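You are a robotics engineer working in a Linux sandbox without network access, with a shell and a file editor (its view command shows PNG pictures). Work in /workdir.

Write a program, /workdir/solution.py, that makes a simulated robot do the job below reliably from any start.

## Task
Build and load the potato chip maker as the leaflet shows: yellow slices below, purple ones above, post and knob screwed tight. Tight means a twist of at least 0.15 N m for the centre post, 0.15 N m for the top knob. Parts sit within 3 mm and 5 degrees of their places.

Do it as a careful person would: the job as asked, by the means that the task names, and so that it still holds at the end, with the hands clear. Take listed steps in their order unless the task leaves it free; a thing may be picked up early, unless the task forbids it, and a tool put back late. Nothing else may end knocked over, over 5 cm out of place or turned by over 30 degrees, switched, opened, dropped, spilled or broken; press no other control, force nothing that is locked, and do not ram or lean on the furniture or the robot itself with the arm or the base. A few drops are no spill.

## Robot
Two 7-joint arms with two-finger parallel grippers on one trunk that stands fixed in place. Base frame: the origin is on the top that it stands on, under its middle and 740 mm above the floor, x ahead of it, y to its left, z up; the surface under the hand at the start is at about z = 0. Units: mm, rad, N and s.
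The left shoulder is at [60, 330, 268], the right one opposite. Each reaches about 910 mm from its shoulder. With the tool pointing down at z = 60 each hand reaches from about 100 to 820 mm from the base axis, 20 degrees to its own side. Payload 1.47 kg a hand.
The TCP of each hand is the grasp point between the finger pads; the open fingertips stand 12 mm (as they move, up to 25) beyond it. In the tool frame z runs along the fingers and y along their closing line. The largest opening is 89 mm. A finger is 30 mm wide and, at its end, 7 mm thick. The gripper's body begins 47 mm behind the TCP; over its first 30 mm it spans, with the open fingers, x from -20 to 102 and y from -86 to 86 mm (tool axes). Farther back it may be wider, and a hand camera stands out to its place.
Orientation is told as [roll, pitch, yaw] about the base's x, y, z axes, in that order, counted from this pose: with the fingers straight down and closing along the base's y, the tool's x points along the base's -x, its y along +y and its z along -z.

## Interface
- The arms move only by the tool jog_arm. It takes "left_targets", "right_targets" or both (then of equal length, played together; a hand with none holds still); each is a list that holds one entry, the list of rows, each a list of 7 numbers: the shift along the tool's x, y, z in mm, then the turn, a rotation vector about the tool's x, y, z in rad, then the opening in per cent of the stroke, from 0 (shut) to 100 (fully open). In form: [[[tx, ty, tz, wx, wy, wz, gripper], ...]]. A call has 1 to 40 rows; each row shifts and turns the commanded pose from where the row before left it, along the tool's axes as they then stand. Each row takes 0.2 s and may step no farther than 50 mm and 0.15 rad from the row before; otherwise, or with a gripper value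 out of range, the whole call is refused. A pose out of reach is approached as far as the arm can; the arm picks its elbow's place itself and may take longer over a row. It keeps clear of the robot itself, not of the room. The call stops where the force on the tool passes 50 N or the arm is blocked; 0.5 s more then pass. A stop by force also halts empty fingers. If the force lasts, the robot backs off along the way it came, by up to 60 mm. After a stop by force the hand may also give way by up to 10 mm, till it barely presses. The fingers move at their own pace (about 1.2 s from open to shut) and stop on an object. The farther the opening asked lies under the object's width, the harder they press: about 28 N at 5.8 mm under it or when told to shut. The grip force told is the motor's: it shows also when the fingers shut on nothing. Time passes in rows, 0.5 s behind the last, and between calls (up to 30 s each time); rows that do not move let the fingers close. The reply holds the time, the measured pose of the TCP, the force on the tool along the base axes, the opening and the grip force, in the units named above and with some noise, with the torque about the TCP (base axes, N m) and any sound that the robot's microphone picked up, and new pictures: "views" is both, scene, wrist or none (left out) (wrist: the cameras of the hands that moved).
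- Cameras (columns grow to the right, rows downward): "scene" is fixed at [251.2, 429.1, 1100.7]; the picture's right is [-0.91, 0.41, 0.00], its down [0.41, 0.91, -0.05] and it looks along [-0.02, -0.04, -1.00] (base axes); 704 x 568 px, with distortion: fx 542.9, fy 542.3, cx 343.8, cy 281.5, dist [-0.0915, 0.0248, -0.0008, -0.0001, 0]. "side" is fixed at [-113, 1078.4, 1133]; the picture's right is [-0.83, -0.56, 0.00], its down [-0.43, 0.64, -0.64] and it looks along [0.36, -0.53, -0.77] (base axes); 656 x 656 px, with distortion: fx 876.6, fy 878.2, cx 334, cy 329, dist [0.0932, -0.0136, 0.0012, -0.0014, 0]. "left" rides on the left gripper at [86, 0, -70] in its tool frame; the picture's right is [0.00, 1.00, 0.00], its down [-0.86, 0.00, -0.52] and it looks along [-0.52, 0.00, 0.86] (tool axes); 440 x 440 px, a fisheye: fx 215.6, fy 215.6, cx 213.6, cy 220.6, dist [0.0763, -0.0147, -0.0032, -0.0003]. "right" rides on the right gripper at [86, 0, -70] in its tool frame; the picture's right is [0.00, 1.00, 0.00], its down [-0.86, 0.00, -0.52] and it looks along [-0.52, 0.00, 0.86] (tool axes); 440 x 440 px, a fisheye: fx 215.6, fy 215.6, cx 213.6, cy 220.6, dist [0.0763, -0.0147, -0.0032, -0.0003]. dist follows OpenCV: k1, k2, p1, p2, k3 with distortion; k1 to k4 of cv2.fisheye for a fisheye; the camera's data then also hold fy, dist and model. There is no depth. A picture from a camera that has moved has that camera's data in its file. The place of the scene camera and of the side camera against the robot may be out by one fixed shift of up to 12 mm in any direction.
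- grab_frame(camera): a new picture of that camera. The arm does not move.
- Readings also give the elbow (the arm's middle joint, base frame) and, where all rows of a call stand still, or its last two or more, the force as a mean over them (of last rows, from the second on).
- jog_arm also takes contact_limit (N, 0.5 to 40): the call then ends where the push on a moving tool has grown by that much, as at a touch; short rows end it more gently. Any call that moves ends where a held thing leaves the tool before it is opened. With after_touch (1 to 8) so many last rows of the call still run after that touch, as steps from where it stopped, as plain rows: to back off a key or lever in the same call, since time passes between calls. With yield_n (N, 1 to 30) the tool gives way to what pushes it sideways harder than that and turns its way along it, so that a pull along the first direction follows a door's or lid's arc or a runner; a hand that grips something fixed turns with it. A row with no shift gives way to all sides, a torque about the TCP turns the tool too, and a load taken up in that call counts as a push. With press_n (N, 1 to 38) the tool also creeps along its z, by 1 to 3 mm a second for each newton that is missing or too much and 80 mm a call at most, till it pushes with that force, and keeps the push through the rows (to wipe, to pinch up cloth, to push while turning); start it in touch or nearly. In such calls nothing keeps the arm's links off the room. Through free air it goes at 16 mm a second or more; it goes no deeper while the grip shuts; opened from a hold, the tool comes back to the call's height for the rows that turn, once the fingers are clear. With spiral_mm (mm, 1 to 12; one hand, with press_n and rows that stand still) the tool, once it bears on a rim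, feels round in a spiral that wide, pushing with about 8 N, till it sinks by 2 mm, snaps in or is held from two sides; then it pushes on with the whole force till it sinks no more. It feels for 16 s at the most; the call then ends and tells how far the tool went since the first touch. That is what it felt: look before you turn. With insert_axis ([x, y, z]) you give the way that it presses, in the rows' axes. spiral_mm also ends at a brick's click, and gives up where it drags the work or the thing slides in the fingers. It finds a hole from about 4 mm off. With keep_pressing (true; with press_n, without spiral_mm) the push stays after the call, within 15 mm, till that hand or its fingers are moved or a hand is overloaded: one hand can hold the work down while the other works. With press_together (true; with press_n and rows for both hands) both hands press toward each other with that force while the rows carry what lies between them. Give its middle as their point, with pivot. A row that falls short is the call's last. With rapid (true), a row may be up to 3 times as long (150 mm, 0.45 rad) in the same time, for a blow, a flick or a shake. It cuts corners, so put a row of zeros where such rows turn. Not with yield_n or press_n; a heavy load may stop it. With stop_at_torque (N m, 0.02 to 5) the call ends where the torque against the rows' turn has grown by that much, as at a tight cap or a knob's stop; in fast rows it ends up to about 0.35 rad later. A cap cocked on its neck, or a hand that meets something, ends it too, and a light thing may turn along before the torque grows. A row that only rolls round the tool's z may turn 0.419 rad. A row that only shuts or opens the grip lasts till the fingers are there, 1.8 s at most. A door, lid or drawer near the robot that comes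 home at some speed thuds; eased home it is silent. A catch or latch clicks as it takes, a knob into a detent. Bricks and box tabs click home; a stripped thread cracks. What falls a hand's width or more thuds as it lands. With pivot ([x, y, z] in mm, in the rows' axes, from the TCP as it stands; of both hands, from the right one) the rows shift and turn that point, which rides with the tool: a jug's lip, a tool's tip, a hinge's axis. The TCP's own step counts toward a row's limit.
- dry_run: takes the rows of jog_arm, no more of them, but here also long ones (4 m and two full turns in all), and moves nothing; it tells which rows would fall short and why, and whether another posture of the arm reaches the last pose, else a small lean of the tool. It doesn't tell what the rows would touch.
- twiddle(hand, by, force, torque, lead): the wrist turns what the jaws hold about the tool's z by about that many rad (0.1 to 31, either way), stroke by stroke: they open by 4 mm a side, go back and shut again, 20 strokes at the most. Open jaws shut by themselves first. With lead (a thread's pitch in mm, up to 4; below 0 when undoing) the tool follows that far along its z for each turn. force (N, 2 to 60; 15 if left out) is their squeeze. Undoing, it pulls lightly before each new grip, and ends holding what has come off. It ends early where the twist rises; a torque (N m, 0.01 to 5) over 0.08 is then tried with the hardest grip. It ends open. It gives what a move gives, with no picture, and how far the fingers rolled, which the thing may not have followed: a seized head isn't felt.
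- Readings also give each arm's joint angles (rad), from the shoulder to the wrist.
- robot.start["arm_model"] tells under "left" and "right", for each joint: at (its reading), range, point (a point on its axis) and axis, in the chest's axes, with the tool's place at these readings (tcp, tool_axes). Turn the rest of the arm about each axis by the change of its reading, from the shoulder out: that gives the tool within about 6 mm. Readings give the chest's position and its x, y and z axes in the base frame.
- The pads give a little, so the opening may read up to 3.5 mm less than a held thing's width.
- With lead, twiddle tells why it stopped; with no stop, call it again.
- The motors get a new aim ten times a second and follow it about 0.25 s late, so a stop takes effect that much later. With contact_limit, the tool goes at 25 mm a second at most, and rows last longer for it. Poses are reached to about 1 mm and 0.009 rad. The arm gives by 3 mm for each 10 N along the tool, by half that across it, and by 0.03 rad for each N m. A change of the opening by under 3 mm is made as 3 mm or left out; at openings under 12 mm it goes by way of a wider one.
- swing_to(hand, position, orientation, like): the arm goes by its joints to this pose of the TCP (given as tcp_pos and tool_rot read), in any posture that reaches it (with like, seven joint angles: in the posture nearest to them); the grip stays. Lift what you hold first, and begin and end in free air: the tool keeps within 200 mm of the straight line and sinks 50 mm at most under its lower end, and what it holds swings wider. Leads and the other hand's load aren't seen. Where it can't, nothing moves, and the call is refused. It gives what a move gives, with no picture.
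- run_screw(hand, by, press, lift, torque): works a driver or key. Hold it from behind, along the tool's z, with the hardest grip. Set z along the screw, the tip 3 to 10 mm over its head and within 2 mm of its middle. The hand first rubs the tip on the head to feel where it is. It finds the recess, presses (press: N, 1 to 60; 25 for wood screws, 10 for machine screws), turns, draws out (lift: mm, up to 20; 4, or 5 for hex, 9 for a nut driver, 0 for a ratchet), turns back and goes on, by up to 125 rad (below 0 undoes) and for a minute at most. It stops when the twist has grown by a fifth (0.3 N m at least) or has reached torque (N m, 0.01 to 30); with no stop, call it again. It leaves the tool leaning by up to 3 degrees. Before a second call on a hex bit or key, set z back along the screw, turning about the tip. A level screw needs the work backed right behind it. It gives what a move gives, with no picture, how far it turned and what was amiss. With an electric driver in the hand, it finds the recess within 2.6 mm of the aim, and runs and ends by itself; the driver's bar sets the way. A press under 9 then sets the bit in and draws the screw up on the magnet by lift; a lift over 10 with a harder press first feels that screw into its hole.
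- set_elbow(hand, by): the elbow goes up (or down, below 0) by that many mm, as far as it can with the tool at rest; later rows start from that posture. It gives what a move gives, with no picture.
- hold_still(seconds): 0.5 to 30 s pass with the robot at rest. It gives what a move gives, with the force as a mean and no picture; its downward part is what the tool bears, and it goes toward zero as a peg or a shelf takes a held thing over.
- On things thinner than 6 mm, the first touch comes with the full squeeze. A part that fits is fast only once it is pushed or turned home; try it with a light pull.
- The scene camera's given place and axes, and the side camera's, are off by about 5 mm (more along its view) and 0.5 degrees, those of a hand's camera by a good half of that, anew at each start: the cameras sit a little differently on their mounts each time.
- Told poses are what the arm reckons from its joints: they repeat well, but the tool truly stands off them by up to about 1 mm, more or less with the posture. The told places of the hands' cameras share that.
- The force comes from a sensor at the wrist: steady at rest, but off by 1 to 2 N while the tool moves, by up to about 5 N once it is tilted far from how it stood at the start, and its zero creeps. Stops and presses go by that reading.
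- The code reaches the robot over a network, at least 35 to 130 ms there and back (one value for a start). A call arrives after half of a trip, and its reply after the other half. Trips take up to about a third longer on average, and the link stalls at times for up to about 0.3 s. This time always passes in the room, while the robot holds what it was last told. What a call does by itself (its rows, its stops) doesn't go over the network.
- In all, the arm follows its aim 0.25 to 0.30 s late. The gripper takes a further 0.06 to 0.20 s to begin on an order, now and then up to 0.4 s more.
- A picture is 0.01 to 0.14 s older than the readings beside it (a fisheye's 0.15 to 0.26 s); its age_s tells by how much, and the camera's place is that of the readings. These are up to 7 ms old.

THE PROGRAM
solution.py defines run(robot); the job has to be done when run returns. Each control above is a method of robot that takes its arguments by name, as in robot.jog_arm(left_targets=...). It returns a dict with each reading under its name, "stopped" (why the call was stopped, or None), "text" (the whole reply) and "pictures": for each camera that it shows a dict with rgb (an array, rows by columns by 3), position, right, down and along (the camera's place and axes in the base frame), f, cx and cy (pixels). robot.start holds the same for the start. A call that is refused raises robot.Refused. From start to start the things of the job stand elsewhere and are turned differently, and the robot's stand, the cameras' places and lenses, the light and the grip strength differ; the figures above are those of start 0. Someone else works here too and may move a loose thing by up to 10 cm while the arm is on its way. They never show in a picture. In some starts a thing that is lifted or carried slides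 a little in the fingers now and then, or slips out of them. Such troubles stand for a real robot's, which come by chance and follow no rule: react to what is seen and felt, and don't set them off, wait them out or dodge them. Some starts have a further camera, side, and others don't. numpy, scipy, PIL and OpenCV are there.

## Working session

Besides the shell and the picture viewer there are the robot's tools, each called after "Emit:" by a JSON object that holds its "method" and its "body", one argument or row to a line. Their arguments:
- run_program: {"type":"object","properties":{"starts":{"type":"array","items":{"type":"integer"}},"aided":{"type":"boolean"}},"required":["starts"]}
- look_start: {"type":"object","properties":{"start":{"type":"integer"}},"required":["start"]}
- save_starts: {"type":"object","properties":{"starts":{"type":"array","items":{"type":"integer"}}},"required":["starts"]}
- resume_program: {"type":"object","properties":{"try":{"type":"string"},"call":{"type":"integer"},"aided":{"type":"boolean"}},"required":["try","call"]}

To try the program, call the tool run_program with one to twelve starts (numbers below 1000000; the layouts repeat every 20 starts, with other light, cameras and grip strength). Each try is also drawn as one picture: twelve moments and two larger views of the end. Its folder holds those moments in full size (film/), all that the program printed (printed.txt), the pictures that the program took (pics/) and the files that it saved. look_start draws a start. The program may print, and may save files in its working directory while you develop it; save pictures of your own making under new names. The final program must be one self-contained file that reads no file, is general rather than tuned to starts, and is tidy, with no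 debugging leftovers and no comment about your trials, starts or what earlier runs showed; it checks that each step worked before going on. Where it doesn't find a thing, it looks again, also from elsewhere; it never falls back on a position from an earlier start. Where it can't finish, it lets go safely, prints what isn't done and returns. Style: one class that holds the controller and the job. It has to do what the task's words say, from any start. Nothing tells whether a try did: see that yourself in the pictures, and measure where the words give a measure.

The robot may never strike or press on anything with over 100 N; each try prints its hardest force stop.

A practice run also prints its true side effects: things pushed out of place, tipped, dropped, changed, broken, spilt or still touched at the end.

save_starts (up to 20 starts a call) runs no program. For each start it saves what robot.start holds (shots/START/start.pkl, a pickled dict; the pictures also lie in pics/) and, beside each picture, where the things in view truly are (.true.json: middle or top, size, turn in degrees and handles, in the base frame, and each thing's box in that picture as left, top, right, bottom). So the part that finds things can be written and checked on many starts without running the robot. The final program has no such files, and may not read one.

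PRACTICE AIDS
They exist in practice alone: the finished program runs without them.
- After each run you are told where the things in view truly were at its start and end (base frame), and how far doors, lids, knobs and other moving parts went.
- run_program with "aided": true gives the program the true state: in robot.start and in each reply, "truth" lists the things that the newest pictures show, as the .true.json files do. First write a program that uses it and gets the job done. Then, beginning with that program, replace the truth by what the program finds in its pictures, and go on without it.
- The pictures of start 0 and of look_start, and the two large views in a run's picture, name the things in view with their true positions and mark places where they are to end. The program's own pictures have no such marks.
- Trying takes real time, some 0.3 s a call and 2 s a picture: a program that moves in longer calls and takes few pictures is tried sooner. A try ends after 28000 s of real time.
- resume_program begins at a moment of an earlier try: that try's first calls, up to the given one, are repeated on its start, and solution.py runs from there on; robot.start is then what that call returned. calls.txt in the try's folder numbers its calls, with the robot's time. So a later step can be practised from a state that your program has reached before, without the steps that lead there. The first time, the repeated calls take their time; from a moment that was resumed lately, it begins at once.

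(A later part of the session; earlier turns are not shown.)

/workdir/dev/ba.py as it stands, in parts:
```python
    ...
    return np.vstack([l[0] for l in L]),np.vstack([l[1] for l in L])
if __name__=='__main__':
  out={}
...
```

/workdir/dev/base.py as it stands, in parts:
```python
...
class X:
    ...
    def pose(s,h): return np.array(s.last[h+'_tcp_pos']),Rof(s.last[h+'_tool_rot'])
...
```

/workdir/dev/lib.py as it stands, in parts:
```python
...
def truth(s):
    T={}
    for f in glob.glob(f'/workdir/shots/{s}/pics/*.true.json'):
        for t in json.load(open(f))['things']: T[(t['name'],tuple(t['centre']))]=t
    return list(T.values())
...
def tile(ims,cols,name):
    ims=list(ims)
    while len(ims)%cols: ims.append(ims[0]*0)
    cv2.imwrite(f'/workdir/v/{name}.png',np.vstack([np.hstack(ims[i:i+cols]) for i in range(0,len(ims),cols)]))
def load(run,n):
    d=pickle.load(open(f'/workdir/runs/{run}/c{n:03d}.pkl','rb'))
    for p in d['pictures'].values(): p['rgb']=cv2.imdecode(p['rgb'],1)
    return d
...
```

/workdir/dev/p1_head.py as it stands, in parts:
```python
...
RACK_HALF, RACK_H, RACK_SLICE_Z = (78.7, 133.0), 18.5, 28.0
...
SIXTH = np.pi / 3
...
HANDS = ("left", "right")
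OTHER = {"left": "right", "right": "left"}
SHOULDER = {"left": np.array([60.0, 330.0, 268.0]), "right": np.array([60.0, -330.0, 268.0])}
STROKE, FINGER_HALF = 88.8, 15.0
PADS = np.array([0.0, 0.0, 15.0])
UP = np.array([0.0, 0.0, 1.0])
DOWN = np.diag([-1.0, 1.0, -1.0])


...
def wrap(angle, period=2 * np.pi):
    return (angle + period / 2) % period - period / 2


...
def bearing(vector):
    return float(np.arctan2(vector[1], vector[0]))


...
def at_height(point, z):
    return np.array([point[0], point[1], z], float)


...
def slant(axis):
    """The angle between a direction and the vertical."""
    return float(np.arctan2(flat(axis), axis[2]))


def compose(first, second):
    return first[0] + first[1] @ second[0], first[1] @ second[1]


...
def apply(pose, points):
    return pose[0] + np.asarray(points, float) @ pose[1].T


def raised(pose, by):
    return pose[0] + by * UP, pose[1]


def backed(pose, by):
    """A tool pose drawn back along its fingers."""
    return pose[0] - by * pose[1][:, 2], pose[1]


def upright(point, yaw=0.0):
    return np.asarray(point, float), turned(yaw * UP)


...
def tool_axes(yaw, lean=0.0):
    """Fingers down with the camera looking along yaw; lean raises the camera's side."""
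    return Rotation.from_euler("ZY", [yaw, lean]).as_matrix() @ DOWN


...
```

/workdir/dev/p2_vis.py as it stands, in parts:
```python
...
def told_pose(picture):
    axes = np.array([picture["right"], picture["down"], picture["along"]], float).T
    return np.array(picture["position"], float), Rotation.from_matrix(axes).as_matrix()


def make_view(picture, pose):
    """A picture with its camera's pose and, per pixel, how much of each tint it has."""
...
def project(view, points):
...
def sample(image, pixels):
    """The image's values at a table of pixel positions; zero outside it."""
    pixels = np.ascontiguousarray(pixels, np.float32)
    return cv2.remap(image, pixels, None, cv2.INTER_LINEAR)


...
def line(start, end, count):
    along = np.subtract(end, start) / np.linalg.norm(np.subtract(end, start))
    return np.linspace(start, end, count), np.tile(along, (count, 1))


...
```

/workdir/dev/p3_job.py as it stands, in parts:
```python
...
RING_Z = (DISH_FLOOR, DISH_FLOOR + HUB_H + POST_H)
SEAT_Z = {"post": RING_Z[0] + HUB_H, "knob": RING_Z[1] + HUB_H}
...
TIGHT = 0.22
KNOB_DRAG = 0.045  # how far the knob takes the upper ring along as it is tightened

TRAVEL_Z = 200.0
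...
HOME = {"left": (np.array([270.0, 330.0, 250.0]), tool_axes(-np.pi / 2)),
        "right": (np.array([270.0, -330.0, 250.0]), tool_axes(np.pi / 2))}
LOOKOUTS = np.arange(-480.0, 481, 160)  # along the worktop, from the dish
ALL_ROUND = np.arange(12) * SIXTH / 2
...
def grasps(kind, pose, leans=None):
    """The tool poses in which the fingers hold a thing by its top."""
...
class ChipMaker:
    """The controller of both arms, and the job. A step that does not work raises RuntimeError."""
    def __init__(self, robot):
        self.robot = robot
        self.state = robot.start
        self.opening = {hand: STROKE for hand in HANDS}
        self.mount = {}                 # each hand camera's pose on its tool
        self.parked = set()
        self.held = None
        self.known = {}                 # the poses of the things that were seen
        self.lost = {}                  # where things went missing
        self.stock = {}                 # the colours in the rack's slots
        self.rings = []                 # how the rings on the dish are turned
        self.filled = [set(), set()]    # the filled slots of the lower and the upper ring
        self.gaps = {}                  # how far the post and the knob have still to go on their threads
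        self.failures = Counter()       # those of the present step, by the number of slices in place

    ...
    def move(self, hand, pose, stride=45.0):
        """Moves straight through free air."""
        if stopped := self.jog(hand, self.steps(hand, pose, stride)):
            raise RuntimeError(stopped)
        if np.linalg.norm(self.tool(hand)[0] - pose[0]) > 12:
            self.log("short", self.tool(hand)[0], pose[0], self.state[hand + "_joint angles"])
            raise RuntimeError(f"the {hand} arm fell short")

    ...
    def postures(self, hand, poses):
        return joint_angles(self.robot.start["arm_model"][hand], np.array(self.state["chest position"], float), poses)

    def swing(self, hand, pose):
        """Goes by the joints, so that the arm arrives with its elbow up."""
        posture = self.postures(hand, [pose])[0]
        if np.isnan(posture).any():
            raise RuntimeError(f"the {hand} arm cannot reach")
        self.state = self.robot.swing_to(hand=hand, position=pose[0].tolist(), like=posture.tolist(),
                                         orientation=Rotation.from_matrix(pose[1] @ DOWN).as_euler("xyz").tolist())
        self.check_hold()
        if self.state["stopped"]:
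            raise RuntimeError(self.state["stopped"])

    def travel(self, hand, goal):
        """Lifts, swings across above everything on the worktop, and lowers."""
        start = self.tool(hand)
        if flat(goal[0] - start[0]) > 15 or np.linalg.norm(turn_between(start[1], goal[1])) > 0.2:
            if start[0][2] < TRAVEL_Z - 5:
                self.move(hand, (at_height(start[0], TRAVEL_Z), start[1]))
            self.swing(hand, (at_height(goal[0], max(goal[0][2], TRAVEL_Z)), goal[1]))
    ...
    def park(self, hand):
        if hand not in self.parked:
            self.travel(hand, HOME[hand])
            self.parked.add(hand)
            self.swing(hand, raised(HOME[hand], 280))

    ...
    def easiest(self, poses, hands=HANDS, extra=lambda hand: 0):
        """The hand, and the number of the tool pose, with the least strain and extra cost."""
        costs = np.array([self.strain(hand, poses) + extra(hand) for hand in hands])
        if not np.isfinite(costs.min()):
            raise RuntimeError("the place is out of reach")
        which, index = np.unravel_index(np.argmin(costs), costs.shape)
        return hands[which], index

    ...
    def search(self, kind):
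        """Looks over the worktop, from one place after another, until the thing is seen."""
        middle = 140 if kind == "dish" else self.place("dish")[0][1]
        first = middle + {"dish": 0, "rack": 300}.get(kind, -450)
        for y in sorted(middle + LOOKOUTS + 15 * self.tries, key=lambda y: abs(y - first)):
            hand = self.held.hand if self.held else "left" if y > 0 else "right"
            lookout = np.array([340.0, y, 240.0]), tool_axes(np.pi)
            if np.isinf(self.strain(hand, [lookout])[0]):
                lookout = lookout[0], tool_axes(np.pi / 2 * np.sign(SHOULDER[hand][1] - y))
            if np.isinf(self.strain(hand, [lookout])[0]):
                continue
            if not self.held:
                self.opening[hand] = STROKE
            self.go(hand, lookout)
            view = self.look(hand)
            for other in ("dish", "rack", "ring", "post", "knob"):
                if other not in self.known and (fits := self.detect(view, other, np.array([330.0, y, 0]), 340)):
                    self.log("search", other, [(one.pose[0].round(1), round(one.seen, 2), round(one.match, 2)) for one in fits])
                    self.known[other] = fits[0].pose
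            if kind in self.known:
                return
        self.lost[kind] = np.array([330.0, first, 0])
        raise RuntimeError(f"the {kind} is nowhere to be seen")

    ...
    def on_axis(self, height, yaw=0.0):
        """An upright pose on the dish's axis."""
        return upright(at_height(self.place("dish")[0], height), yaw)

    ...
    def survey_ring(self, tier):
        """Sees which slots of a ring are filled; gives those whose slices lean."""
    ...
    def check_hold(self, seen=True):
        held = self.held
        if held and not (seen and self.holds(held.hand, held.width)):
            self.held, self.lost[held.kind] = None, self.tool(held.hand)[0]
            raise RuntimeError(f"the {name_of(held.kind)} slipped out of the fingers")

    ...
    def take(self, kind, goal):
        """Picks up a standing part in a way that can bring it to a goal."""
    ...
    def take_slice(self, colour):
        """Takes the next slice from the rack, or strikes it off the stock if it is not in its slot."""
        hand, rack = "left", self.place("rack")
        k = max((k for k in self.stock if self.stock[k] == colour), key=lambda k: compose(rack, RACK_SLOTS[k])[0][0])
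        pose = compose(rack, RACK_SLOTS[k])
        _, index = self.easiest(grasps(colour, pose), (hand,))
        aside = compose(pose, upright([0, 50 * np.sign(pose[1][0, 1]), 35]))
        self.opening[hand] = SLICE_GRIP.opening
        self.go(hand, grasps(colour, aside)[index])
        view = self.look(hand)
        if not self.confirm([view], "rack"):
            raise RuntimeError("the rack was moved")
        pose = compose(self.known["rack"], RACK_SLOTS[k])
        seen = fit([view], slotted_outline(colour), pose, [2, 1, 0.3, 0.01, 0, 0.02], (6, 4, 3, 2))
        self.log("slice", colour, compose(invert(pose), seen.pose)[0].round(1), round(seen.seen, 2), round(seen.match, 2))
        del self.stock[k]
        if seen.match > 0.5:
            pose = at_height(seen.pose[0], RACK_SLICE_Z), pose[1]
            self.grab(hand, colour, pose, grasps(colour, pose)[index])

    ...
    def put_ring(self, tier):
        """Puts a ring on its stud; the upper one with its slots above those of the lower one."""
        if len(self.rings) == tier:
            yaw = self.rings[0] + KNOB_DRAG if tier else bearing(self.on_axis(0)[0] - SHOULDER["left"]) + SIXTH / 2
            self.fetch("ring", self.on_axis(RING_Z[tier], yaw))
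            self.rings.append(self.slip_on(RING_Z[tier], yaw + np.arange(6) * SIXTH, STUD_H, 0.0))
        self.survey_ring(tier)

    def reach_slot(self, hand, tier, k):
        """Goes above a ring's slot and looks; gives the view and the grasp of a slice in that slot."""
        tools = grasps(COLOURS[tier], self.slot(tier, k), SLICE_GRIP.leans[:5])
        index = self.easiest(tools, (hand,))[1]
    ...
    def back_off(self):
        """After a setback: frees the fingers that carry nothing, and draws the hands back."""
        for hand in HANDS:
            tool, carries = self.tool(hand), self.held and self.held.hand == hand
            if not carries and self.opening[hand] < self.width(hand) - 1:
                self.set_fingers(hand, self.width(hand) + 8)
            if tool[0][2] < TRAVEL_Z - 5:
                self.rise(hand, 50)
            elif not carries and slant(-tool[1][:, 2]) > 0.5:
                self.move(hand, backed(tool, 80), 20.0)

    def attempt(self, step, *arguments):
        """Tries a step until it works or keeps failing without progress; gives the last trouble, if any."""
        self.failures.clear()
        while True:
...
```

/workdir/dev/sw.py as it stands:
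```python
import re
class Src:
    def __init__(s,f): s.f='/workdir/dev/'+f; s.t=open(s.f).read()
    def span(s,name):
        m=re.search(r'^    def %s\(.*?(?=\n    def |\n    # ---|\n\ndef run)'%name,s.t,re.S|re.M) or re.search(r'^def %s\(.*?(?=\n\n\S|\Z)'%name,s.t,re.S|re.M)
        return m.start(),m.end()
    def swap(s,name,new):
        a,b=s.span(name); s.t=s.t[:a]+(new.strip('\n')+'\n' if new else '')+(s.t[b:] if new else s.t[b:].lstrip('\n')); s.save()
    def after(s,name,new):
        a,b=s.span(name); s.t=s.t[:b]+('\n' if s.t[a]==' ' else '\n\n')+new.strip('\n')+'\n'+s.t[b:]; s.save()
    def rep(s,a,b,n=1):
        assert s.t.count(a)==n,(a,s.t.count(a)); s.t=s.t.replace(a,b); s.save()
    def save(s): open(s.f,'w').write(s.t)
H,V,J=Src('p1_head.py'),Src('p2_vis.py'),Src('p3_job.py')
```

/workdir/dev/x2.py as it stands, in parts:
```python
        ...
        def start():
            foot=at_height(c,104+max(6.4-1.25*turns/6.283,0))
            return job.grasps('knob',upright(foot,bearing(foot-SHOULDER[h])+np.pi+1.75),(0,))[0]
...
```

View /workdir/runs/028_start201/film.png

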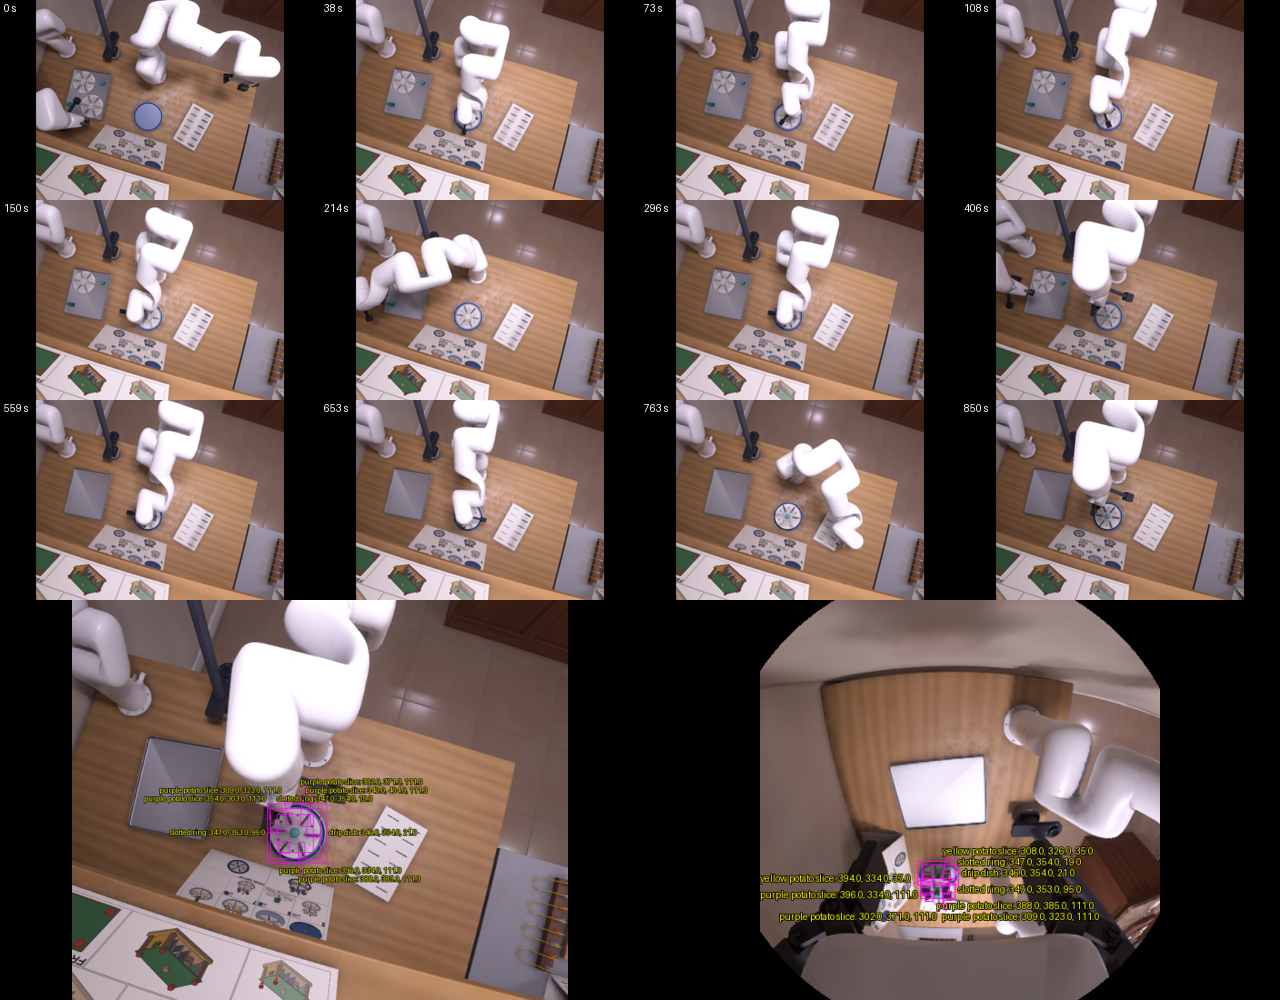

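```bash
cd /workdir/dev; ls ../shots; cat > t20.py <<'EOF'
from lib import *
ims=[]
for s in range(20):
    d=pickle.load(open(f'/workdir/shots/{s}/start.pkl','rb'))
    T=truth(s); g=lambda n:[np.round(t['centre'][:2]) for t in T if n in t['name']]
    print(s,'dish',*g('dish'),'knob',*g('knob'),'rings',*g('ring'),'post',*g('post'),list(d['pictures']),'R',d['right_tcp_pos'],'L',d['left_tcp_pos'])
EOF
python3 t20.py
```

```text
0
1
10
11
12
13
14
15
16
17
18
19
2
3
4
5
6
7
8
9
0 dish [322. 311.] knob rings [239. -54.] [389.  37.] post [405. -93.] ['scene', 'right', 'left', 'side'] R [462.5, 0.5, 303.0] L [68.2, 730.5, 349.5]
1 dish [347. 353.] knob rings [ 247. -131.] [387. -26.] post [ 415. -154.] ['scene', 'right', 'left', 'side'] R [462.9, 7.3, 329.4] L [68.1, 730.4, 289.9]
2 dish [326. -33.] knob rings [ 243. -446.] [ 373. -329.] post [ 412. -453.] ['scene', 'right', 'left', 'side'] R [551.6, -17.4, 276.9] L [426.1, 412.0, 294.5]
3 dish [284. 331.] knob rings [ 180. -161.] [329. -68.] post [ 346. -198.] ['scene', 'right', 'left', 'side'] R [461.7, 24.1, 337.3] L [68.7, 730.1, 253.2]
4 dish [342.   1.] knob rings [ 269. -412.] [ 422. -327.] post [ 432. -458.] ['scene', 'right', 'left', 'side'] R [390.1, 37.5, 280.5] L [422.2, 482.1, 264.2]
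5 dish [281. 147.] knob rings [ 234. -209.] [ 390. -128.] post [ 397. -259.] ['scene', 'right', 'left', 'side'] R [453.4, 91.2, 260.0] L [68.1, 730.6, 278.9]
6 dish [ 289. -122.] knob rings [ 158. -586.] [ 325. -535.] post [ 308. -665.] ['scene', 'right', 'left', 'side'] R [370.6, -276.9, 314.1] L [381.9, 85.6, 316.6]
7 dish [338. -75.] knob rings [ 259. -514.] [ 401. -411.] post [ 427. -540.] ['scene', 'right', 'left', 'side'] R [383.5, -75.5, 292.0] L [404.0, 226.1, 301.3]
8 dish [330.  -1.] knob rings [ 234. -375.] [ 380. -278.] post [ 401. -407.] ['scene', 'right', 'left', 'side'] R [461.8, 27.6, 294.3] L [344.2, 412.3, 349.7]
9 dish [357. 194.] knob rings [ 270. -244.] [ 434. -183.] post [ 425. -313.] ['scene', 'right', 'left', 'side'] R [491.7, 68.8, 267.4] L [68.6, 730.2, 280.7]
10 dish [288. 358.] knob rings [177. -52.] [331.  32.] post [340. -99.] ['scene', 'right', 'left', 'side'] R [385.0, 71.3, 323.8] L [67.9, 730.4, 286.3]
11 dish [340. 137.] knob rings [ 234. -412.] [ 380. -316.] post [ 401. -445.] ['scene', 'right', 'left', 'side'] R [385.3, 69.2, 337.7] L [355.4, 398.9, 342.0]
12 dish [328. 284.] knob rings [ 267. -201.] [ 426. -129.] post [ 426. -260.] ['scene', 'right', 'left', 'side'] R [490.6, 27.9, 272.7] L [67.8, 730.2, 258.1]
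13 dish [332. 117.] knob rings [ 226. -305.] [ 378. -218.] post [ 390. -348.] ['scene', 'right', 'left', 'side'] R [386.0, 64.4, 319.3] L [371.3, 470.1, 331.7]
14 dish [328.   3.] knob rings [ 236. -413.] [ 386. -322.] post [ 401. -452.] ['scene', 'right', 'left', 'side'] R [462.5, 14.2, 321.5] L [430.0, 432.1, 328.4]
15 dish [348. 321.] knob rings [248. -60.] [402.  25.] post [ 412. -106.] ['scene', 'right', 'left', 'side'] R [459.1, 61.2, 242.9] L [68.2, 730.6, 255.0]
16 dish [286. 307.] knob rings [ 167. -130.] [315. -36.] post [ 334. -165.] ['scene', 'right', 'left', 'side'] R [454.2, 87.9, 255.4] L [68.4, 730.5, 349.4]
17 dish [ 362. -145.] knob rings [ 225. -593.] [ 363. -486.] post [ 393. -613.] ['scene', 'right', 'left', 'side'] R [404.5, -223.4, 290.3] L [432.7, 164.1, 280.3]
18 dish [343.  99.] knob rings [ 255. -406.] [ 407. -321.] post [ 418. -451.] ['scene', 'right', 'left', 'side'] R [462.5, -5.7, 339.3] L [385.6, 512.4, 314.4]
19 dish [324. 249.] knob rings [ 233. -208.] [ 390. -129.] post [ 395. -260.] ['scene', 'right', 'left', 'side'] R [459.7, 54.2, 270.2] L [361.5, 545.8, 349.6]
```

View /workdir/runs/028_start200/film.png

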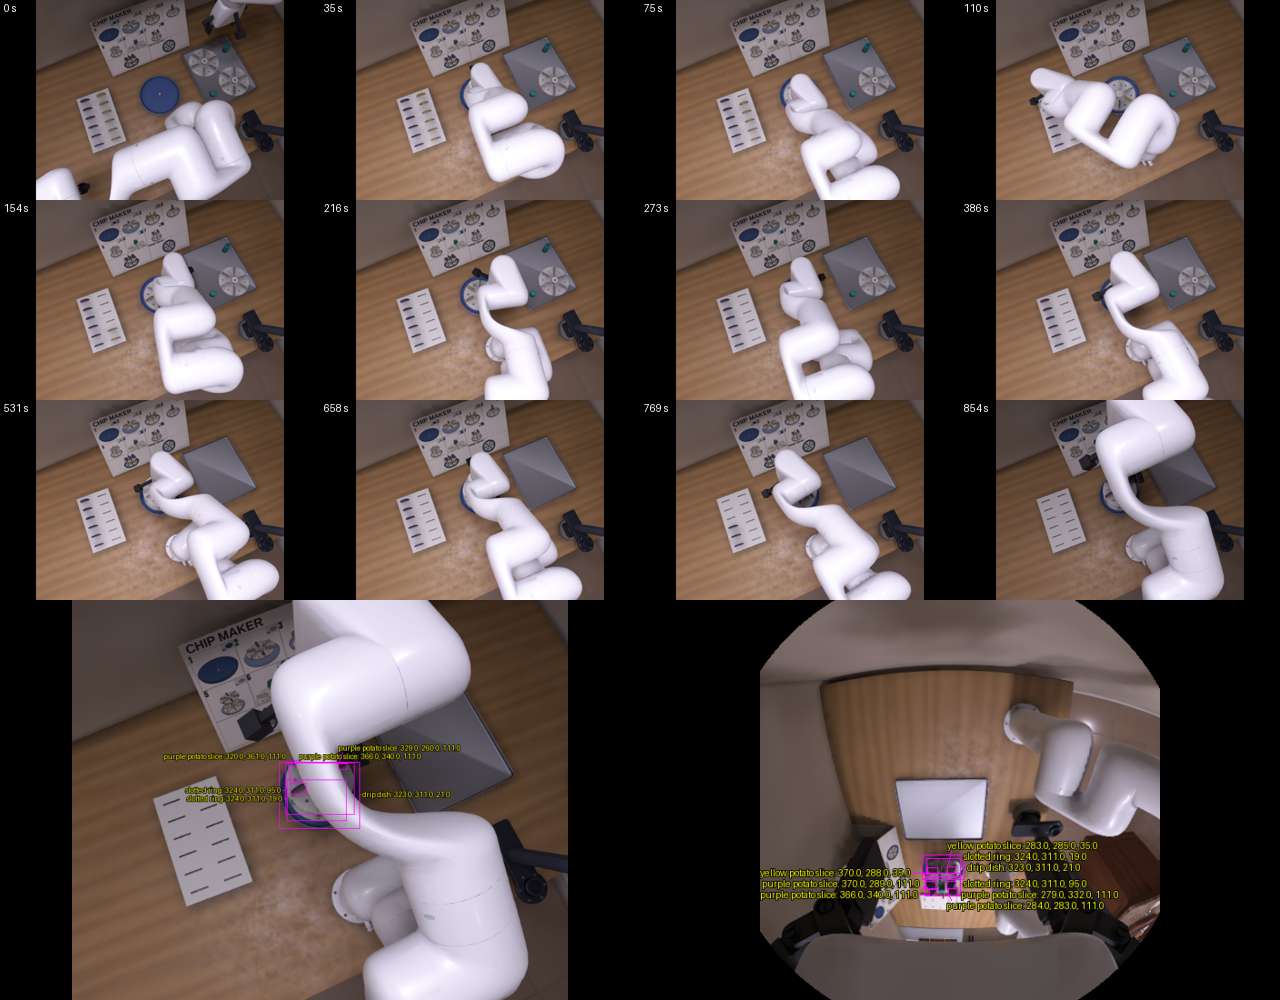

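```bash
cd /workdir/dev; cat > t21.py <<'EOF'
from lib import *
ims=[]
order=sorted(range(20),key=lambda s:-[t['centre'][1] for t in truth(s) if 'dish' in t['name']][0])
for s in order:
    d=pickle.load(open(f'/workdir/shots/{s}/start.pkl','rb'))
    dy=[t['centre'][1] for t in truth(s) if 'dish' in t['name']][0]
    Y,X=np.meshgrid(np.arange(1100,-1100,-3.5),np.arange(700,-100,-7.)); P=np.stack([X,Y,0*X],-1)
    out=np.zeros((*X.shape,3),np.float32)
    for h in HANDS:
        p=d['pictures'][h]; v=make_view(p,told_pose(p)); im=sample(v.rgb,project(v,P))
        m=(Y<dy)==(h=='right'); out[m]=im[m]
    out=np.clip(out*1.3,0,255).astype(np.uint8)[...,::-1].copy()
    for y in range(-1000,1001,100): u=int((1100-y)/3.5); cv2.line(out,(u,50),(u,55+10*(y%500==0)),(0,255,0) if y%500==0 else (255,255,0),1)
    cv2.putText(out,f'{s} dish {dy:.0f}',(250,12),0,.45,(0,255,255)); out[-1]=0; out[:,-2:]=0
    ims.append(out)
tile([ims[i+10*j] for i in range(10) for j in range(2)],2,'walls')
EOF
python3 t21.py
cat > t22.py <<'EOF'
from lib import *
exec(open('p3_job.py').read())
d=load('028_start202',274); st=pickle.load(open('/workdir/shots/2/start.pkl','rb'))
job=ChipMaker(SimpleNamespace(start=st)); job.__dict__.update(pickle.load(open('/workdir/runs/028_start202/s274.pkl','rb'))); job.state=d
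print(d['right_joint angles'],d['left_joint angles'],d['right_tcp_pos'],d['left_tcp_pos'],job.parked)
print(st['arm_model']['right'])
def go(hand,pose):
    print(hand,pose[0],'cam',apply(pose,[100,0,-70]),'lean',slant(-pose[1][:,2]),job.postures(hand,[pose,(at_height(pose[0],200),pose[1])])); raise SystemExit
job.go=go
job.take('knob',job.on_axis(SEAT_Z['knob']))
EOF
python3 t22.py
```

```text
[0.651, -0.283, 0.0, 2.354, 0.003, 1.07, -1.44] [-0.031, -0.609, 0.016, 1.656, 0.009, 2.091, 1.557] [363.8, -98.0, 220.9] [270.1, 329.1, 530.1] {'left'}
{'at': [0.19007, 0.40945, 0.49009, 1.41162, -0.19251, 1.36799, -2.45707], 'range': [[-3.05433, 3.05433], [-2.02458, 2.05949], [-3.05433, 3.05433], [-0.05236, 3.15905], [-3.05433, 3.05433], [-1.65806, 3.10669], [-3.05433, 3.05433]], 'point': [[60.0, -330.0, 0.0], [60.0, -330.0, 0.0], [174.6, -308.0, 268.8], [211.6, -275.7, 250.4], [492.8, -65.4, 255.9], [492.8, -65.4, 255.9], [551.7, -17.3, 158.9]], 'axis': [[0.0, 0.0, 1.0], [-0.1889, 0.982, 0.0], [0.391, 0.0752, 0.9173], [-0.5907, 0.7848, 0.1874], [0.7589, 0.6193, -0.2014], [-0.6322, 0.7748, -0.0001], [0.0001, 0.0, -1.0]], 'slides': [False, False, False, False, False, False, False], 'tcp': [551.7, -17.3, 9.1], 'tool_axes': [[-1.0, 0.0001, -0.0001], [0.0001, 1.0, 0.0], [0.0001, 0.0, -1.0]]}
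right [ 202.32 -325.89  145.71] cam [ 210.66 -443.51  177.29] lean 0.3490658503988658 [[-0.48 -1.21  0.    3.08  0.3   1.47  0.96]
 [-0.5  -1.22  0.    2.93  0.29  1.62  0.98]]
```

View /workdir/v/walls.png

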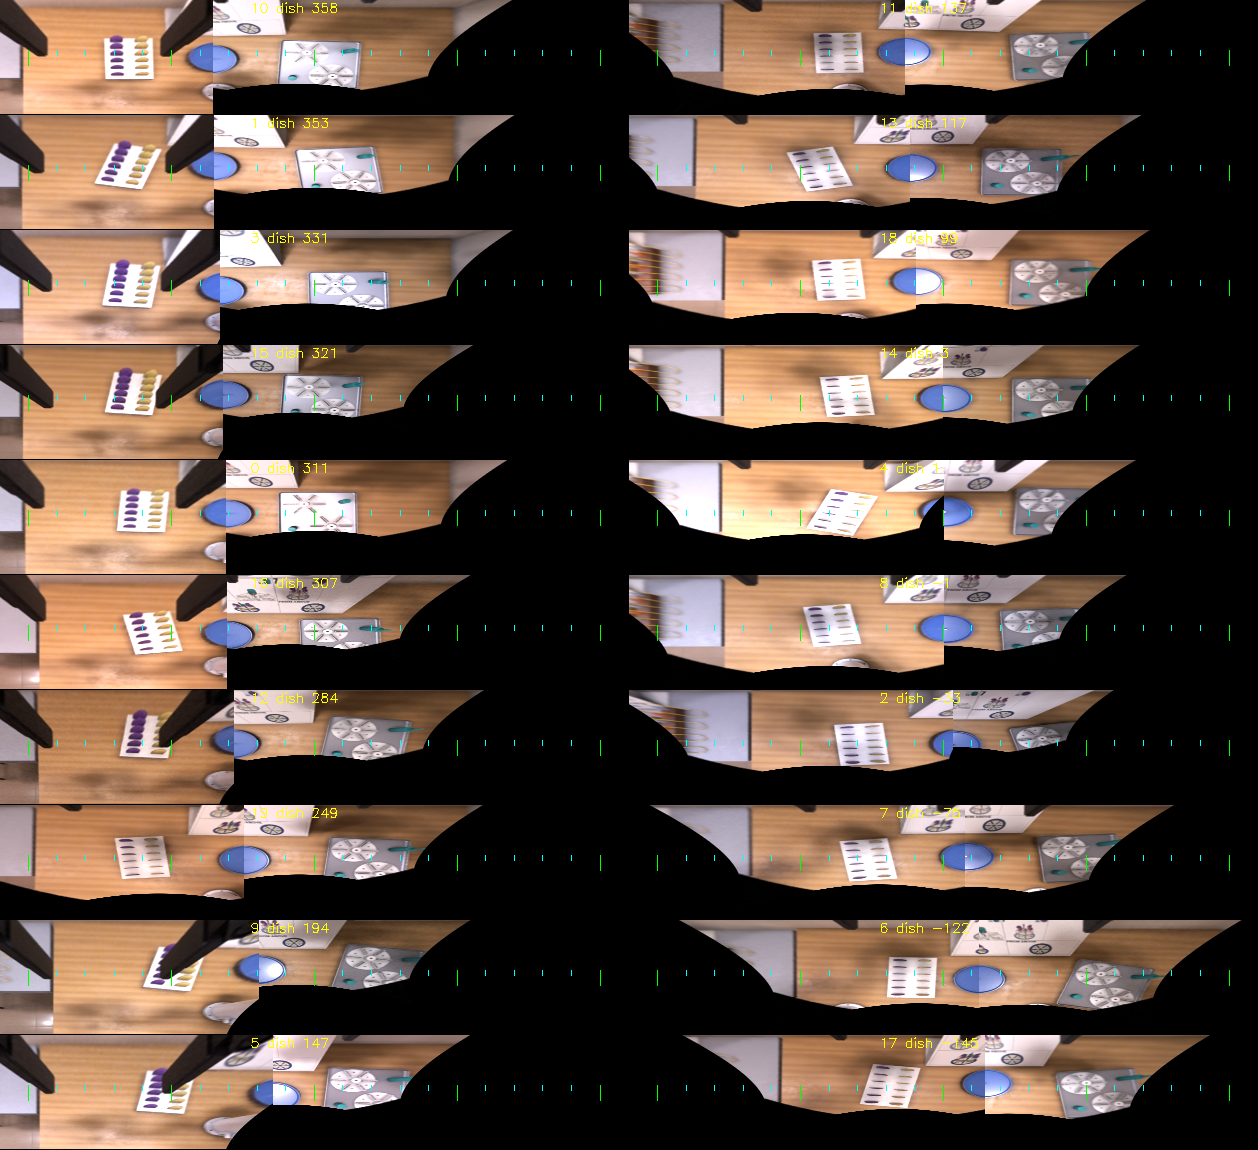

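```bash
cd /workdir/runs; echo 209; grep -E "STEP|see ring|in hand ring|slip on|stroke" 028_start209/log.txt | sed -n '/screw_on post/,$p' | cut -c1-150 | head -48; echo 204; grep -E "stock|slice yellow|pick|confirm rack" 028_start204/log.txt | head -20| cut -c1-150; echo 207; awk '{n=substr($1,2)+0} n>=255 && n<=280' 028_start207/log.txt | cut -c1-170; for d in 028_*; do echo $d $(grep -E "see ring" $d/log.txt | awk '{print $5":"$(NF-2)}' | sed -n '8,13p'); done
```

```text
209
[153 217.0] STEP screw_on post
[181 260.2] slip on 8.96 [-0.17  0.37 -8.96] [0.2, -1.0, 0.5]
[195 284.0] stroke 3.15 [357.37 194.05  79.65] [2.2, -0.5, 2.8] [0.26, -0.22, 0.03]
[203 297.2] stroke 3.14 [357.15 194.15  77.55] [-0.8, -1.4, 3.4] [0.07, -0.05, 0.04]
[208 308.1] stroke 3.15 [357.09 194.15  76.8 ] [-0.9, -1.2, 3.2] [0.07, -0.05, 0.01]
[214 319.5] stroke 3.14 [357.13 193.88  74.8 ] [-0.2, -0.2, 2.7] [0.08, -0.06, 0.04]
[219 330.2] stroke 3.14 [357.23 194.05  73.5 ] [-1.1, -1.1, 3.3] [0.08, -0.08, 0.05]
[224 345.1] stroke 1.97 [357.11 194.23  73.  ] [-3.1, -5.3, 9.1] [-0.02, 0.01, 0.04]
[232 360.5] stroke 1.27 [357.38 193.89  71.2 ] [-1.3, 0.1, 0.5] [0.07, -0.17, -0.02]
[237 368.6] stroke 0.04 [356.79 193.67  71.05] [-0.1, 0.0, 1.6] [-0.28, 0.1, -0.12]
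[240 372.5] STEP load 0
[244 378.1] see ring 0 [357.1 193.1  10.3] 66.1 1.0 0.72
[244 378.1] STEP put_ring 1
[266 413.3] in hand ring [ 0.1  0.1 -0.1] [ 0.2 -0.  -0.2] 0.73 0.88
[272 422.2] slip on 0.39 [ 0.46  0.41 -0.39] [-0.4, 1.2, 3.1]
[277 428.5] see ring 1 [357.8 193.1  86.4] 76.3 1.0 0.86
[277 428.5] STEP screw_on knob
[295 456.1] see ring 1 [357.8 193.6  86.3] 76.6 0.68 0.88
[301 463.0] slip on 10.23 [ -0.02   0.35 -10.23] [0.1, 0.6, 0.3]
[304 465.7] see ring 1 [357.9 193.5  86.4] 76.5 0.69 0.86
[307 469.9] slip on 11.73 [ -0.09  -0.24 -11.73] [0.5, 1.0, 1.0]
[310 472.4] see ring 1 [357.9 193.5  86.2] 76.6 0.68 0.86
[313 477.1] slip on 9.63 [-0.37 -0.15 -9.63] [0.3, 1.6, 0.3]
[331 509.0] stroke 3.15 [357.08 193.8  125.05] [1.9, 0.6, 4.1] [-0.03, -0.01, 0.04]
[336 519.9] stroke 3.15 [357.09 193.71 124.45] [-2.7, 2.3, 3.4] [-0.05, -0.1, 0.04]
[341 531.6] stroke 3.14 [356.99 193.87 124.15] [-2.1, -0.3, 3.3] [0.15, 0.07, 0.05]
[349 544.9] stroke 3.15 [356.96 193.71 122.75] [-1.1, -0.4, 3.7] [-0.03, -0.11, 0.04]
[357 558.2] stroke 3.15 [357.03 193.74 122.95] [-1.1, -1.0, 3.7] [0.02, -0.11, 0.04]
[365 571.6] stroke 3.15 [357.02 193.79 122.95] [-1.1, 0.0, 3.7] [-0.04, -0.11, 0.04]
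[370 582.6] stroke 3.15 [356.81 193.76 121.2 ] [-1.3, -0.4, 3.6] [0.01, -0.11, 0.04]
[375 593.6] stroke 3.14 [357.06 193.68 120.9 ] [-0.1, 0.0, 1.6] [0.02, -0.09, 0.02]
[383 606.8] stroke 3.15 [357.1  193.64 119.7 ] [-0.7, -0.7, 3.6] [0.02, -0.06, 0.03]
[391 620.0] stroke 3.14 [356.95 193.74 119.65] [-1.1, -0.3, 3.4] [0.01, -0.07, 0.04]
[396 630.6] stroke 3.15 [357.   193.68 118.65] [-2.6, 1.9, 3.1] [0.03, -0.07, 0.04]
[404 647.8] stroke 1.97 [356.99 193.51 119.05] [-1.3, -3.2, 9.3] [-0.09, 0.04, 0.04]
[409 662.1] stroke 1.39 [357.26 193.89 117.8 ] [-0.1, 0.2, 2.0] [0.04, -0.07, -0.08]
[417 674.5] stroke 0.17 [357.15 193.6  117.85] [-0.1, 0.3, 1.7] [0.0, -0.05, -0.09]
[420 678.2] STEP load 1
[423 682.7] see ring 1 [356.4 192.8  86.1] 73.4 1.0 0.79
[442 713.5] see ring 1 [356.7 192.8  86.3] 73.2 1.0 0.83
[460 738.3] see ring 1 [357.2 193.1  86.3] 73.3 1.0 0.83
[477 763.3] see ring 1 [356.6 193.7  86.1] 73.3 0.66 0.78
[499 793.0] see ring 1 [356.8 192.6  86.2] 73.0 0.64 0.81
[518 819.3] see ring 1 [357.3 193.5  86.1] 72.9 0.59 0.78
[539 847.9] see ring 1 [357.8 192.6  86. ] 72.9 0.63 0.75
[549 860.4] see ring 1 [356.9 192.9  86.3] 73.4 1.0 0.75
[549 860.4] STEP put_back
[549 860.4] STEP park left
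204
[42 72.2] confirm rack [341.4 361.9   1.2] 72.4 1.0 0.93
[42 72.2] stock yyyyyypppppp
[45 77.2] confirm rack [339.8 363.7  -1.6] 72.6 0.62 0.61
[45 77.2] slice yellow [ 0.4  0.2 -0. ] 1.0 0.91
[64 104.1] confirm rack [339.8 364.2  -1.2] 72.5 0.75 0.66
[64 104.1] slice yellow [ 0.7 -0.1 -0. ] 1.0 0.85
[81 130.4] confirm rack [340.  364.2  -1.1] 72.5 0.9 0.69
[81 130.4] slice yellow [ 0.6  0.  -0. ] 1.0 0.82
[101 155.7] confirm rack [339.9 364.1  -0.9] 72.6 0.98 0.65
[101 155.7] slice yellow [ 0.7  0.  -0. ] 1.0 0.79
[123 187.7] confirm rack [340.4 364.2  -0.6] 72.7 0.97 0.66
[123 187.7] slice yellow [ 0.9  0.2 -0. ] 1.0 0.85
[140 212.9] confirm rack [340.8 364.2   0.2] 72.7 0.8 0.68
[140 212.9] slice yellow [ 0.  -0.2 -0. ] 1.0 0.42
[168 269.8] pick left 3.0 0.3 [-0.17  0.24 -0.45] 0.6 yaw -1.85 slant 0.24
[439 733.7] confirm rack [337.8 362.9   1.4] 71.9 1.0 0.96
[439 733.7] stock ------pppppp
[442 738.0] confirm rack [335.  363.9  -1.3] 72.1 0.61 0.63
[460 763.1] confirm rack [335.9 364.7  -0.7] 72.0 0.73 0.72
[479 789.4] confirm rack [336.2 364.5  -0.5] 71.9 0.79 0.73
207
[259 425.9] search ring [(array([ 401.5, -408.3,    3. ]), 1.0, 0.71)]
[262 431.9] confirm ring [ 401.2 -411.3    4.5] -25.4 0.83 0.9
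[266 436.7]   jog_arm {'stopped': "stopped in row 8 (right hand): the force on the tool changed by as much as was asked"}
[266 436.7] SETBACK the fingers met something on their way round the ring
[267 438.1] STEP put_ring 1
[272 444.2] search ring [(array([ 364.9, -446.1,    3.7]), 1.0, 0.94)]
[275 448.4] confirm ring [ 364.6 -446.6    4.3] -27.0 0.83 0.85
[277 451.5] grab ring right miss [ 0.4 -0.7  0.3] [-0.356, -0.054, -0.01, 2.766, 0.0, 0.426, -0.415]
[278 452.9] width 30.1 28.2 [0.4, -0.6, 0.6]
028_start200 0:32.8 0:32.8 0:33.2 1:35.7 1:35.9 1:35.9
028_start201 0:34.8 0:35.5 0:36.7 0:38.0 0:36.8 0:36.9
028_start202 0:98.2 0:98.1 0:98.2 1:40.8
028_start203 0:29.7 0:30.2 0:31.1 1:93.7 1:94.0 1:91.9
028_start204 0:101.6 0:101.6 0:103.1 1:105.8 1:106.7 1:105.3
028_start205 0:51.0 0:51.4 0:51.7 1:54.4 1:54.3 1:54.4
028_start206 0:147.0 0:147.0 0:147.1 1:89.9 1:90.1 1:87.5
028_start207 0:93.8 0:94.0 0:94.5 1:37.1 1:37.1 1:35.0
028_start208 0:40.1 0:39.9 0:40.0 1:43.1 1:43.6 1:39.3
028_start209 0:65.9 0:65.8 0:66.1 1:76.3 1:76.6 1:76.5
```

```bash
cd /workdir/dev; cp p3_job.py p3_v4.bak; cp p2_vis.py p2_v4.bak; cat > _e.py <<'EOF'
from sw import *
J.rep('KNOB_DRAG = 0.045 ','KNOB_DRAG = 0.03 ')
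J.rep('''        "right": (np.array([270.0, -330.0, 250.0]), tool_axes(np.pi / 2))}
''','''        "right": (np.array([440.0, -330.0, 280.0]), tool_axes(np.pi / 2))}
PARKED = {hand: (SHOULDER[hand] + [210, 0, 262], HOME[hand][1]) for hand in HANDS}
''')
H.rep('''PADS = np.array([0.0, 0.0, 15.0])
''','''PADS = np.array([0.0, 0.0, 15.0])
CAMERA = np.array([100.0, 0.0, -70.0])
PALM = [(x, y, -60) for x in (-20, 40, 102) for y in (-86, 0, 86)]
''')
J.swap('swing','''
    def swing(self, hand, pose):
        """Goes by the joints, so that the arm arrives with its elbow up."""
        posture = self.postures(hand, [pose])[0]
        if np.isnan(posture).any():
            raise RuntimeError(f"the {hand} arm cannot reach")
        try:
            self.state = self.robot.swing_to(hand=hand, position=pose[0].tolist(), like=posture.tolist(),
                                             orientation=Rotation.from_matrix(pose[1] @ DOWN).as_euler("xyz").tolist())
            trouble = self.state["stopped"]
        except self.robot.Refused as refusal:
            trouble = str(refusal)
        self.check_hold()
        if trouble:
            self.barred[hand].append(posture)
            raise RuntimeError(trouble)
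''')
J.rep('self.swing(hand, raised(HOME[hand], 280))','self.swing(hand, PARKED[hand])')
J.rep('''        self.parked = set()
''','''        self.barred = {hand: [] for hand in HANDS}  # the postures that a swing did not get to
        self.parked = set()
''')
J.swap('strain','''
    def elbow_room(self, hand, postures):
        """How far the elbow stays from the wall, which is beside the right shoulder if the work is far to the left."""
        if hand == "left":
            return np.full(len(postures), np.inf)
        wall = 150 + (max(240 - self.known["dish"][0][1], 0) if "dish" in self.known else 0)
        turn, behind = postures[:, 0], -298 * np.sin(postures[:, 1] + 0.18)
        return wall - 45 - 85 * np.cos(turn) - behind * np.sin(turn)

    def strain(self, hand, poses):
        """How awkward each tool pose is for an arm; infinite where it is out of reach or has no room."""
        def clearance(points, arm):
            return np.array([min(map(flat, apply(pose, points) - SHOULDER[arm])) for pose in poses])

        above = [(at_height(position, max(position[2], TRAVEL_Z)), axes) for position, axes in poses]
        low, high = np.split(self.postures(hand, [*poses, *above]), 2)
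        lean = np.array([slant(-axes[:, 2]) for _, axes in poses])
        own, other, room = clearance(PALM, hand), clearance([PADS, CAMERA], OTHER[hand]), self.elbow_room(hand, high)
        excess = [5 * (low[:, 3] - 3.0), 2 * (1.3 - high[:, 3]), 0.02 * (280 - other), 0.1 * (30 - room)]
        excess += [12 * (np.abs(high - posture).max(1) < 0.3) for posture in self.barred[hand]]
        limits = [own > 85, other > 150, room > 10,
                  low[:, 3] < 3.11, high[:, 3] > 0.8, low[:, 5] > 0.2, np.abs(low[:, 6]) < 2.85]
        return np.where(np.all(limits, 0), 6 * lean + 0.2 * low[:, 6] ** 2 + np.maximum(excess, 0).sum(0), np.inf)
''')
J.rep('''            hand = self.held.hand if self.held else "left" if y > 0 else "right"
            lookout = np.array([340.0, y, 240.0]), tool_axes(np.pi)
            if np.isinf(self.strain(hand, [lookout])[0]):
                lookout = lookout[0], tool_axes(np.pi / 2 * np.sign(SHOULDER[hand][1] - y))
            if np.isinf(self.strain(hand, [lookout])[0]):
                continue
            if not self.held:
                self.opening[hand] = STROKE
            self.go(hand, lookout)
''','''            lookouts = [(np.array([340.0, y, 240.0]), tool_axes(yaw)) for yaw in (np.pi, np.pi / 2, -np.pi / 2)]
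            try:
                hand, index = self.easiest(lookouts, (self.held.hand,) if self.held else HANDS,
                                           lambda one: np.array([0, 3, 3]) + (one in self.parked))
            except RuntimeError:
                continue
            if not self.held:
                self.opening[hand] = STROKE
            self.go(hand, lookouts[index])
''')
J.rep('''        if seen.match > 0.5:
            pose = at_height(seen.pose[0], RACK_SLICE_Z), pose[1]''','''        if seen.match > 0.3:
            pose = at_height(seen.pose[0], RACK_SLICE_Z), pose[1]''')
J.rep('''STUD_H, 0.0))
        self.survey_ring(tier)
''','''STUD_H, 0.0))
        self.survey_ring(tier)
        if tier and abs(wrap(self.rings[1] - self.rings[0] - KNOB_DRAG, SIXTH)) > 0.045 and self.tries < 4:
            self.known["ring"] = self.on_axis(RING_Z[1], self.rings.pop())
            raise RuntimeError("the upper ring has turned on its stud")
''')
J.rep('''                self.move(hand, backed(tool, 80), 20.0)

    def attempt''','''                self.move(hand, backed(tool, 80), 20.0)
            elif len(self.barred[hand]) > 1 and hand not in self.parked:
                self.travel(hand, HOME[hand])

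    def attempt''')
EOF
python3 _e.py
cat > t23.py <<'EOF'
from lib import *
import re
exec(open('p3_job.py').read())
def mk(s):
    st=pickle.load(open(f'/workdir/shots/{s}/start.pkl','rb')); job=ChipMaker(SimpleNamespace(start=st)); T=truth(s)
    g=lambda n:[upright(at_height(t['centre'],3),np.radians(t['yaw'])) for t in T if n in t['name']]
    job.known['dish']=g('dish')[0]; return job,g
class Done(Exception): pass
def picks(job,kind,pose,goal):
    job.known[kind]=pose; out=[]
    def go(hand,p):
        q=job.postures(hand,[(at_height(p[0],200),p[1])]); out.append('%s %.1f l%d o%d w%.0f'%(hand[0],job.strain(hand,[p])[0],round(np.degrees(slant(-p[1][:,2]))),min(map(flat,apply(p,PALM)-SHOULDER[hand])),job.elbow_room(hand,q)[0]))
    def confirm(*a): raise Done
    job.go=go; job.look=lambda h:0; job.confirm=confirm
    try: job.take(kind,goal)
    except Done: pass
    except RuntimeError as e: out.append('XXXX '+str(e))
    return ' / '.join(out).replace(' winf','')
if __name__=='__main__':
  for s in range(20):
    job,g=mk(s); post=g('post')[0]; knob=compose(post,upright([172,177,0]))
    print(s,knob[0][:2].round(),'| rings',*[picks(job,'ring',r,job.on_axis(86,.3))+';' for r in g('ring')],'| post',picks(job,'post',post,job.on_axis(28)),'| knob',picks(job,'knob',upright(knob[0]),job.on_axis(104)))
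  job,g=mk(0); print(job.postures('right',[HOME['right'],PARKED['right']]))
  for M in ([300,0,300],[360,50,320],[380,60,330]):
    for lean in (-.9,-.78,-.6,.6,.78,.9):
      o=[]
      for giver in HANDS:
        taker=OTHER[giver]; axes=tool_axes(bearing(SHOULDER[taker]-SHOULDER[giver])+np.pi*(lean>0),lean); top=np.array([np.sin(2*lean),0,-np.cos(2*lean)])
        hp=(np.array([0,0,20.]),np.array([[0,1,0],np.cross(top,[0,1,0]),top]).T); tool=(M-axes@hp[0],axes); thing=compose(tool,hp)
        gr=min(grasps('yellow',thing,(0,)),key=lambda one:one[1][2,0])
        a=job.postures(giver,[tool,backed(tool,80)]); b=job.postures(taker,[gr,backed(gr,70)])
        o.append((np.minimum(job.elbow_room(giver,a),job.elbow_room(taker,b)).round(),np.abs(a).max(0)[[3,4,6]].round(1),np.abs(b).max(0)[[3,4,6]].round(1)))
      print(M,lean,*[x for y in o for x in y])
EOF
python3 t23.py
```

```text
Traceback (most recent call last):
  File "/workdir/dev/t23.py", line 22, in <module>
    print(s,knob[0][:2].round(),'| rings',*[picks(job,'ring',r,job.on_axis(86,.3))+';' for r in g('ring')],'| post',picks(job,'post',post,job.on_axis(28)),'| knob',picks(job,'knob',upright(knob[0]),job.on_axis(104)))
                                            ~~~~~^^^^^^^^^^^^^^^^^^^^^^^^^^^^^^^^^
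  File "/workdir/dev/t23.py", line 15, in picks
    try: job.take(kind,goal)
         ~~~~~~~~^^^^^^^^^^^
  File "<string>", line 455, in take
  File "<string>", line 241, in easiest
  File "<string>", line 232, in strain
  File "<string>", line 227, in clearance
  File "<string>", line 95, in apply
ValueError: setting an array element with a sequence. The requested array has an inhomogeneous shape after 1 dimensions. The detected shape was (2,) + inhomogeneous part.
```

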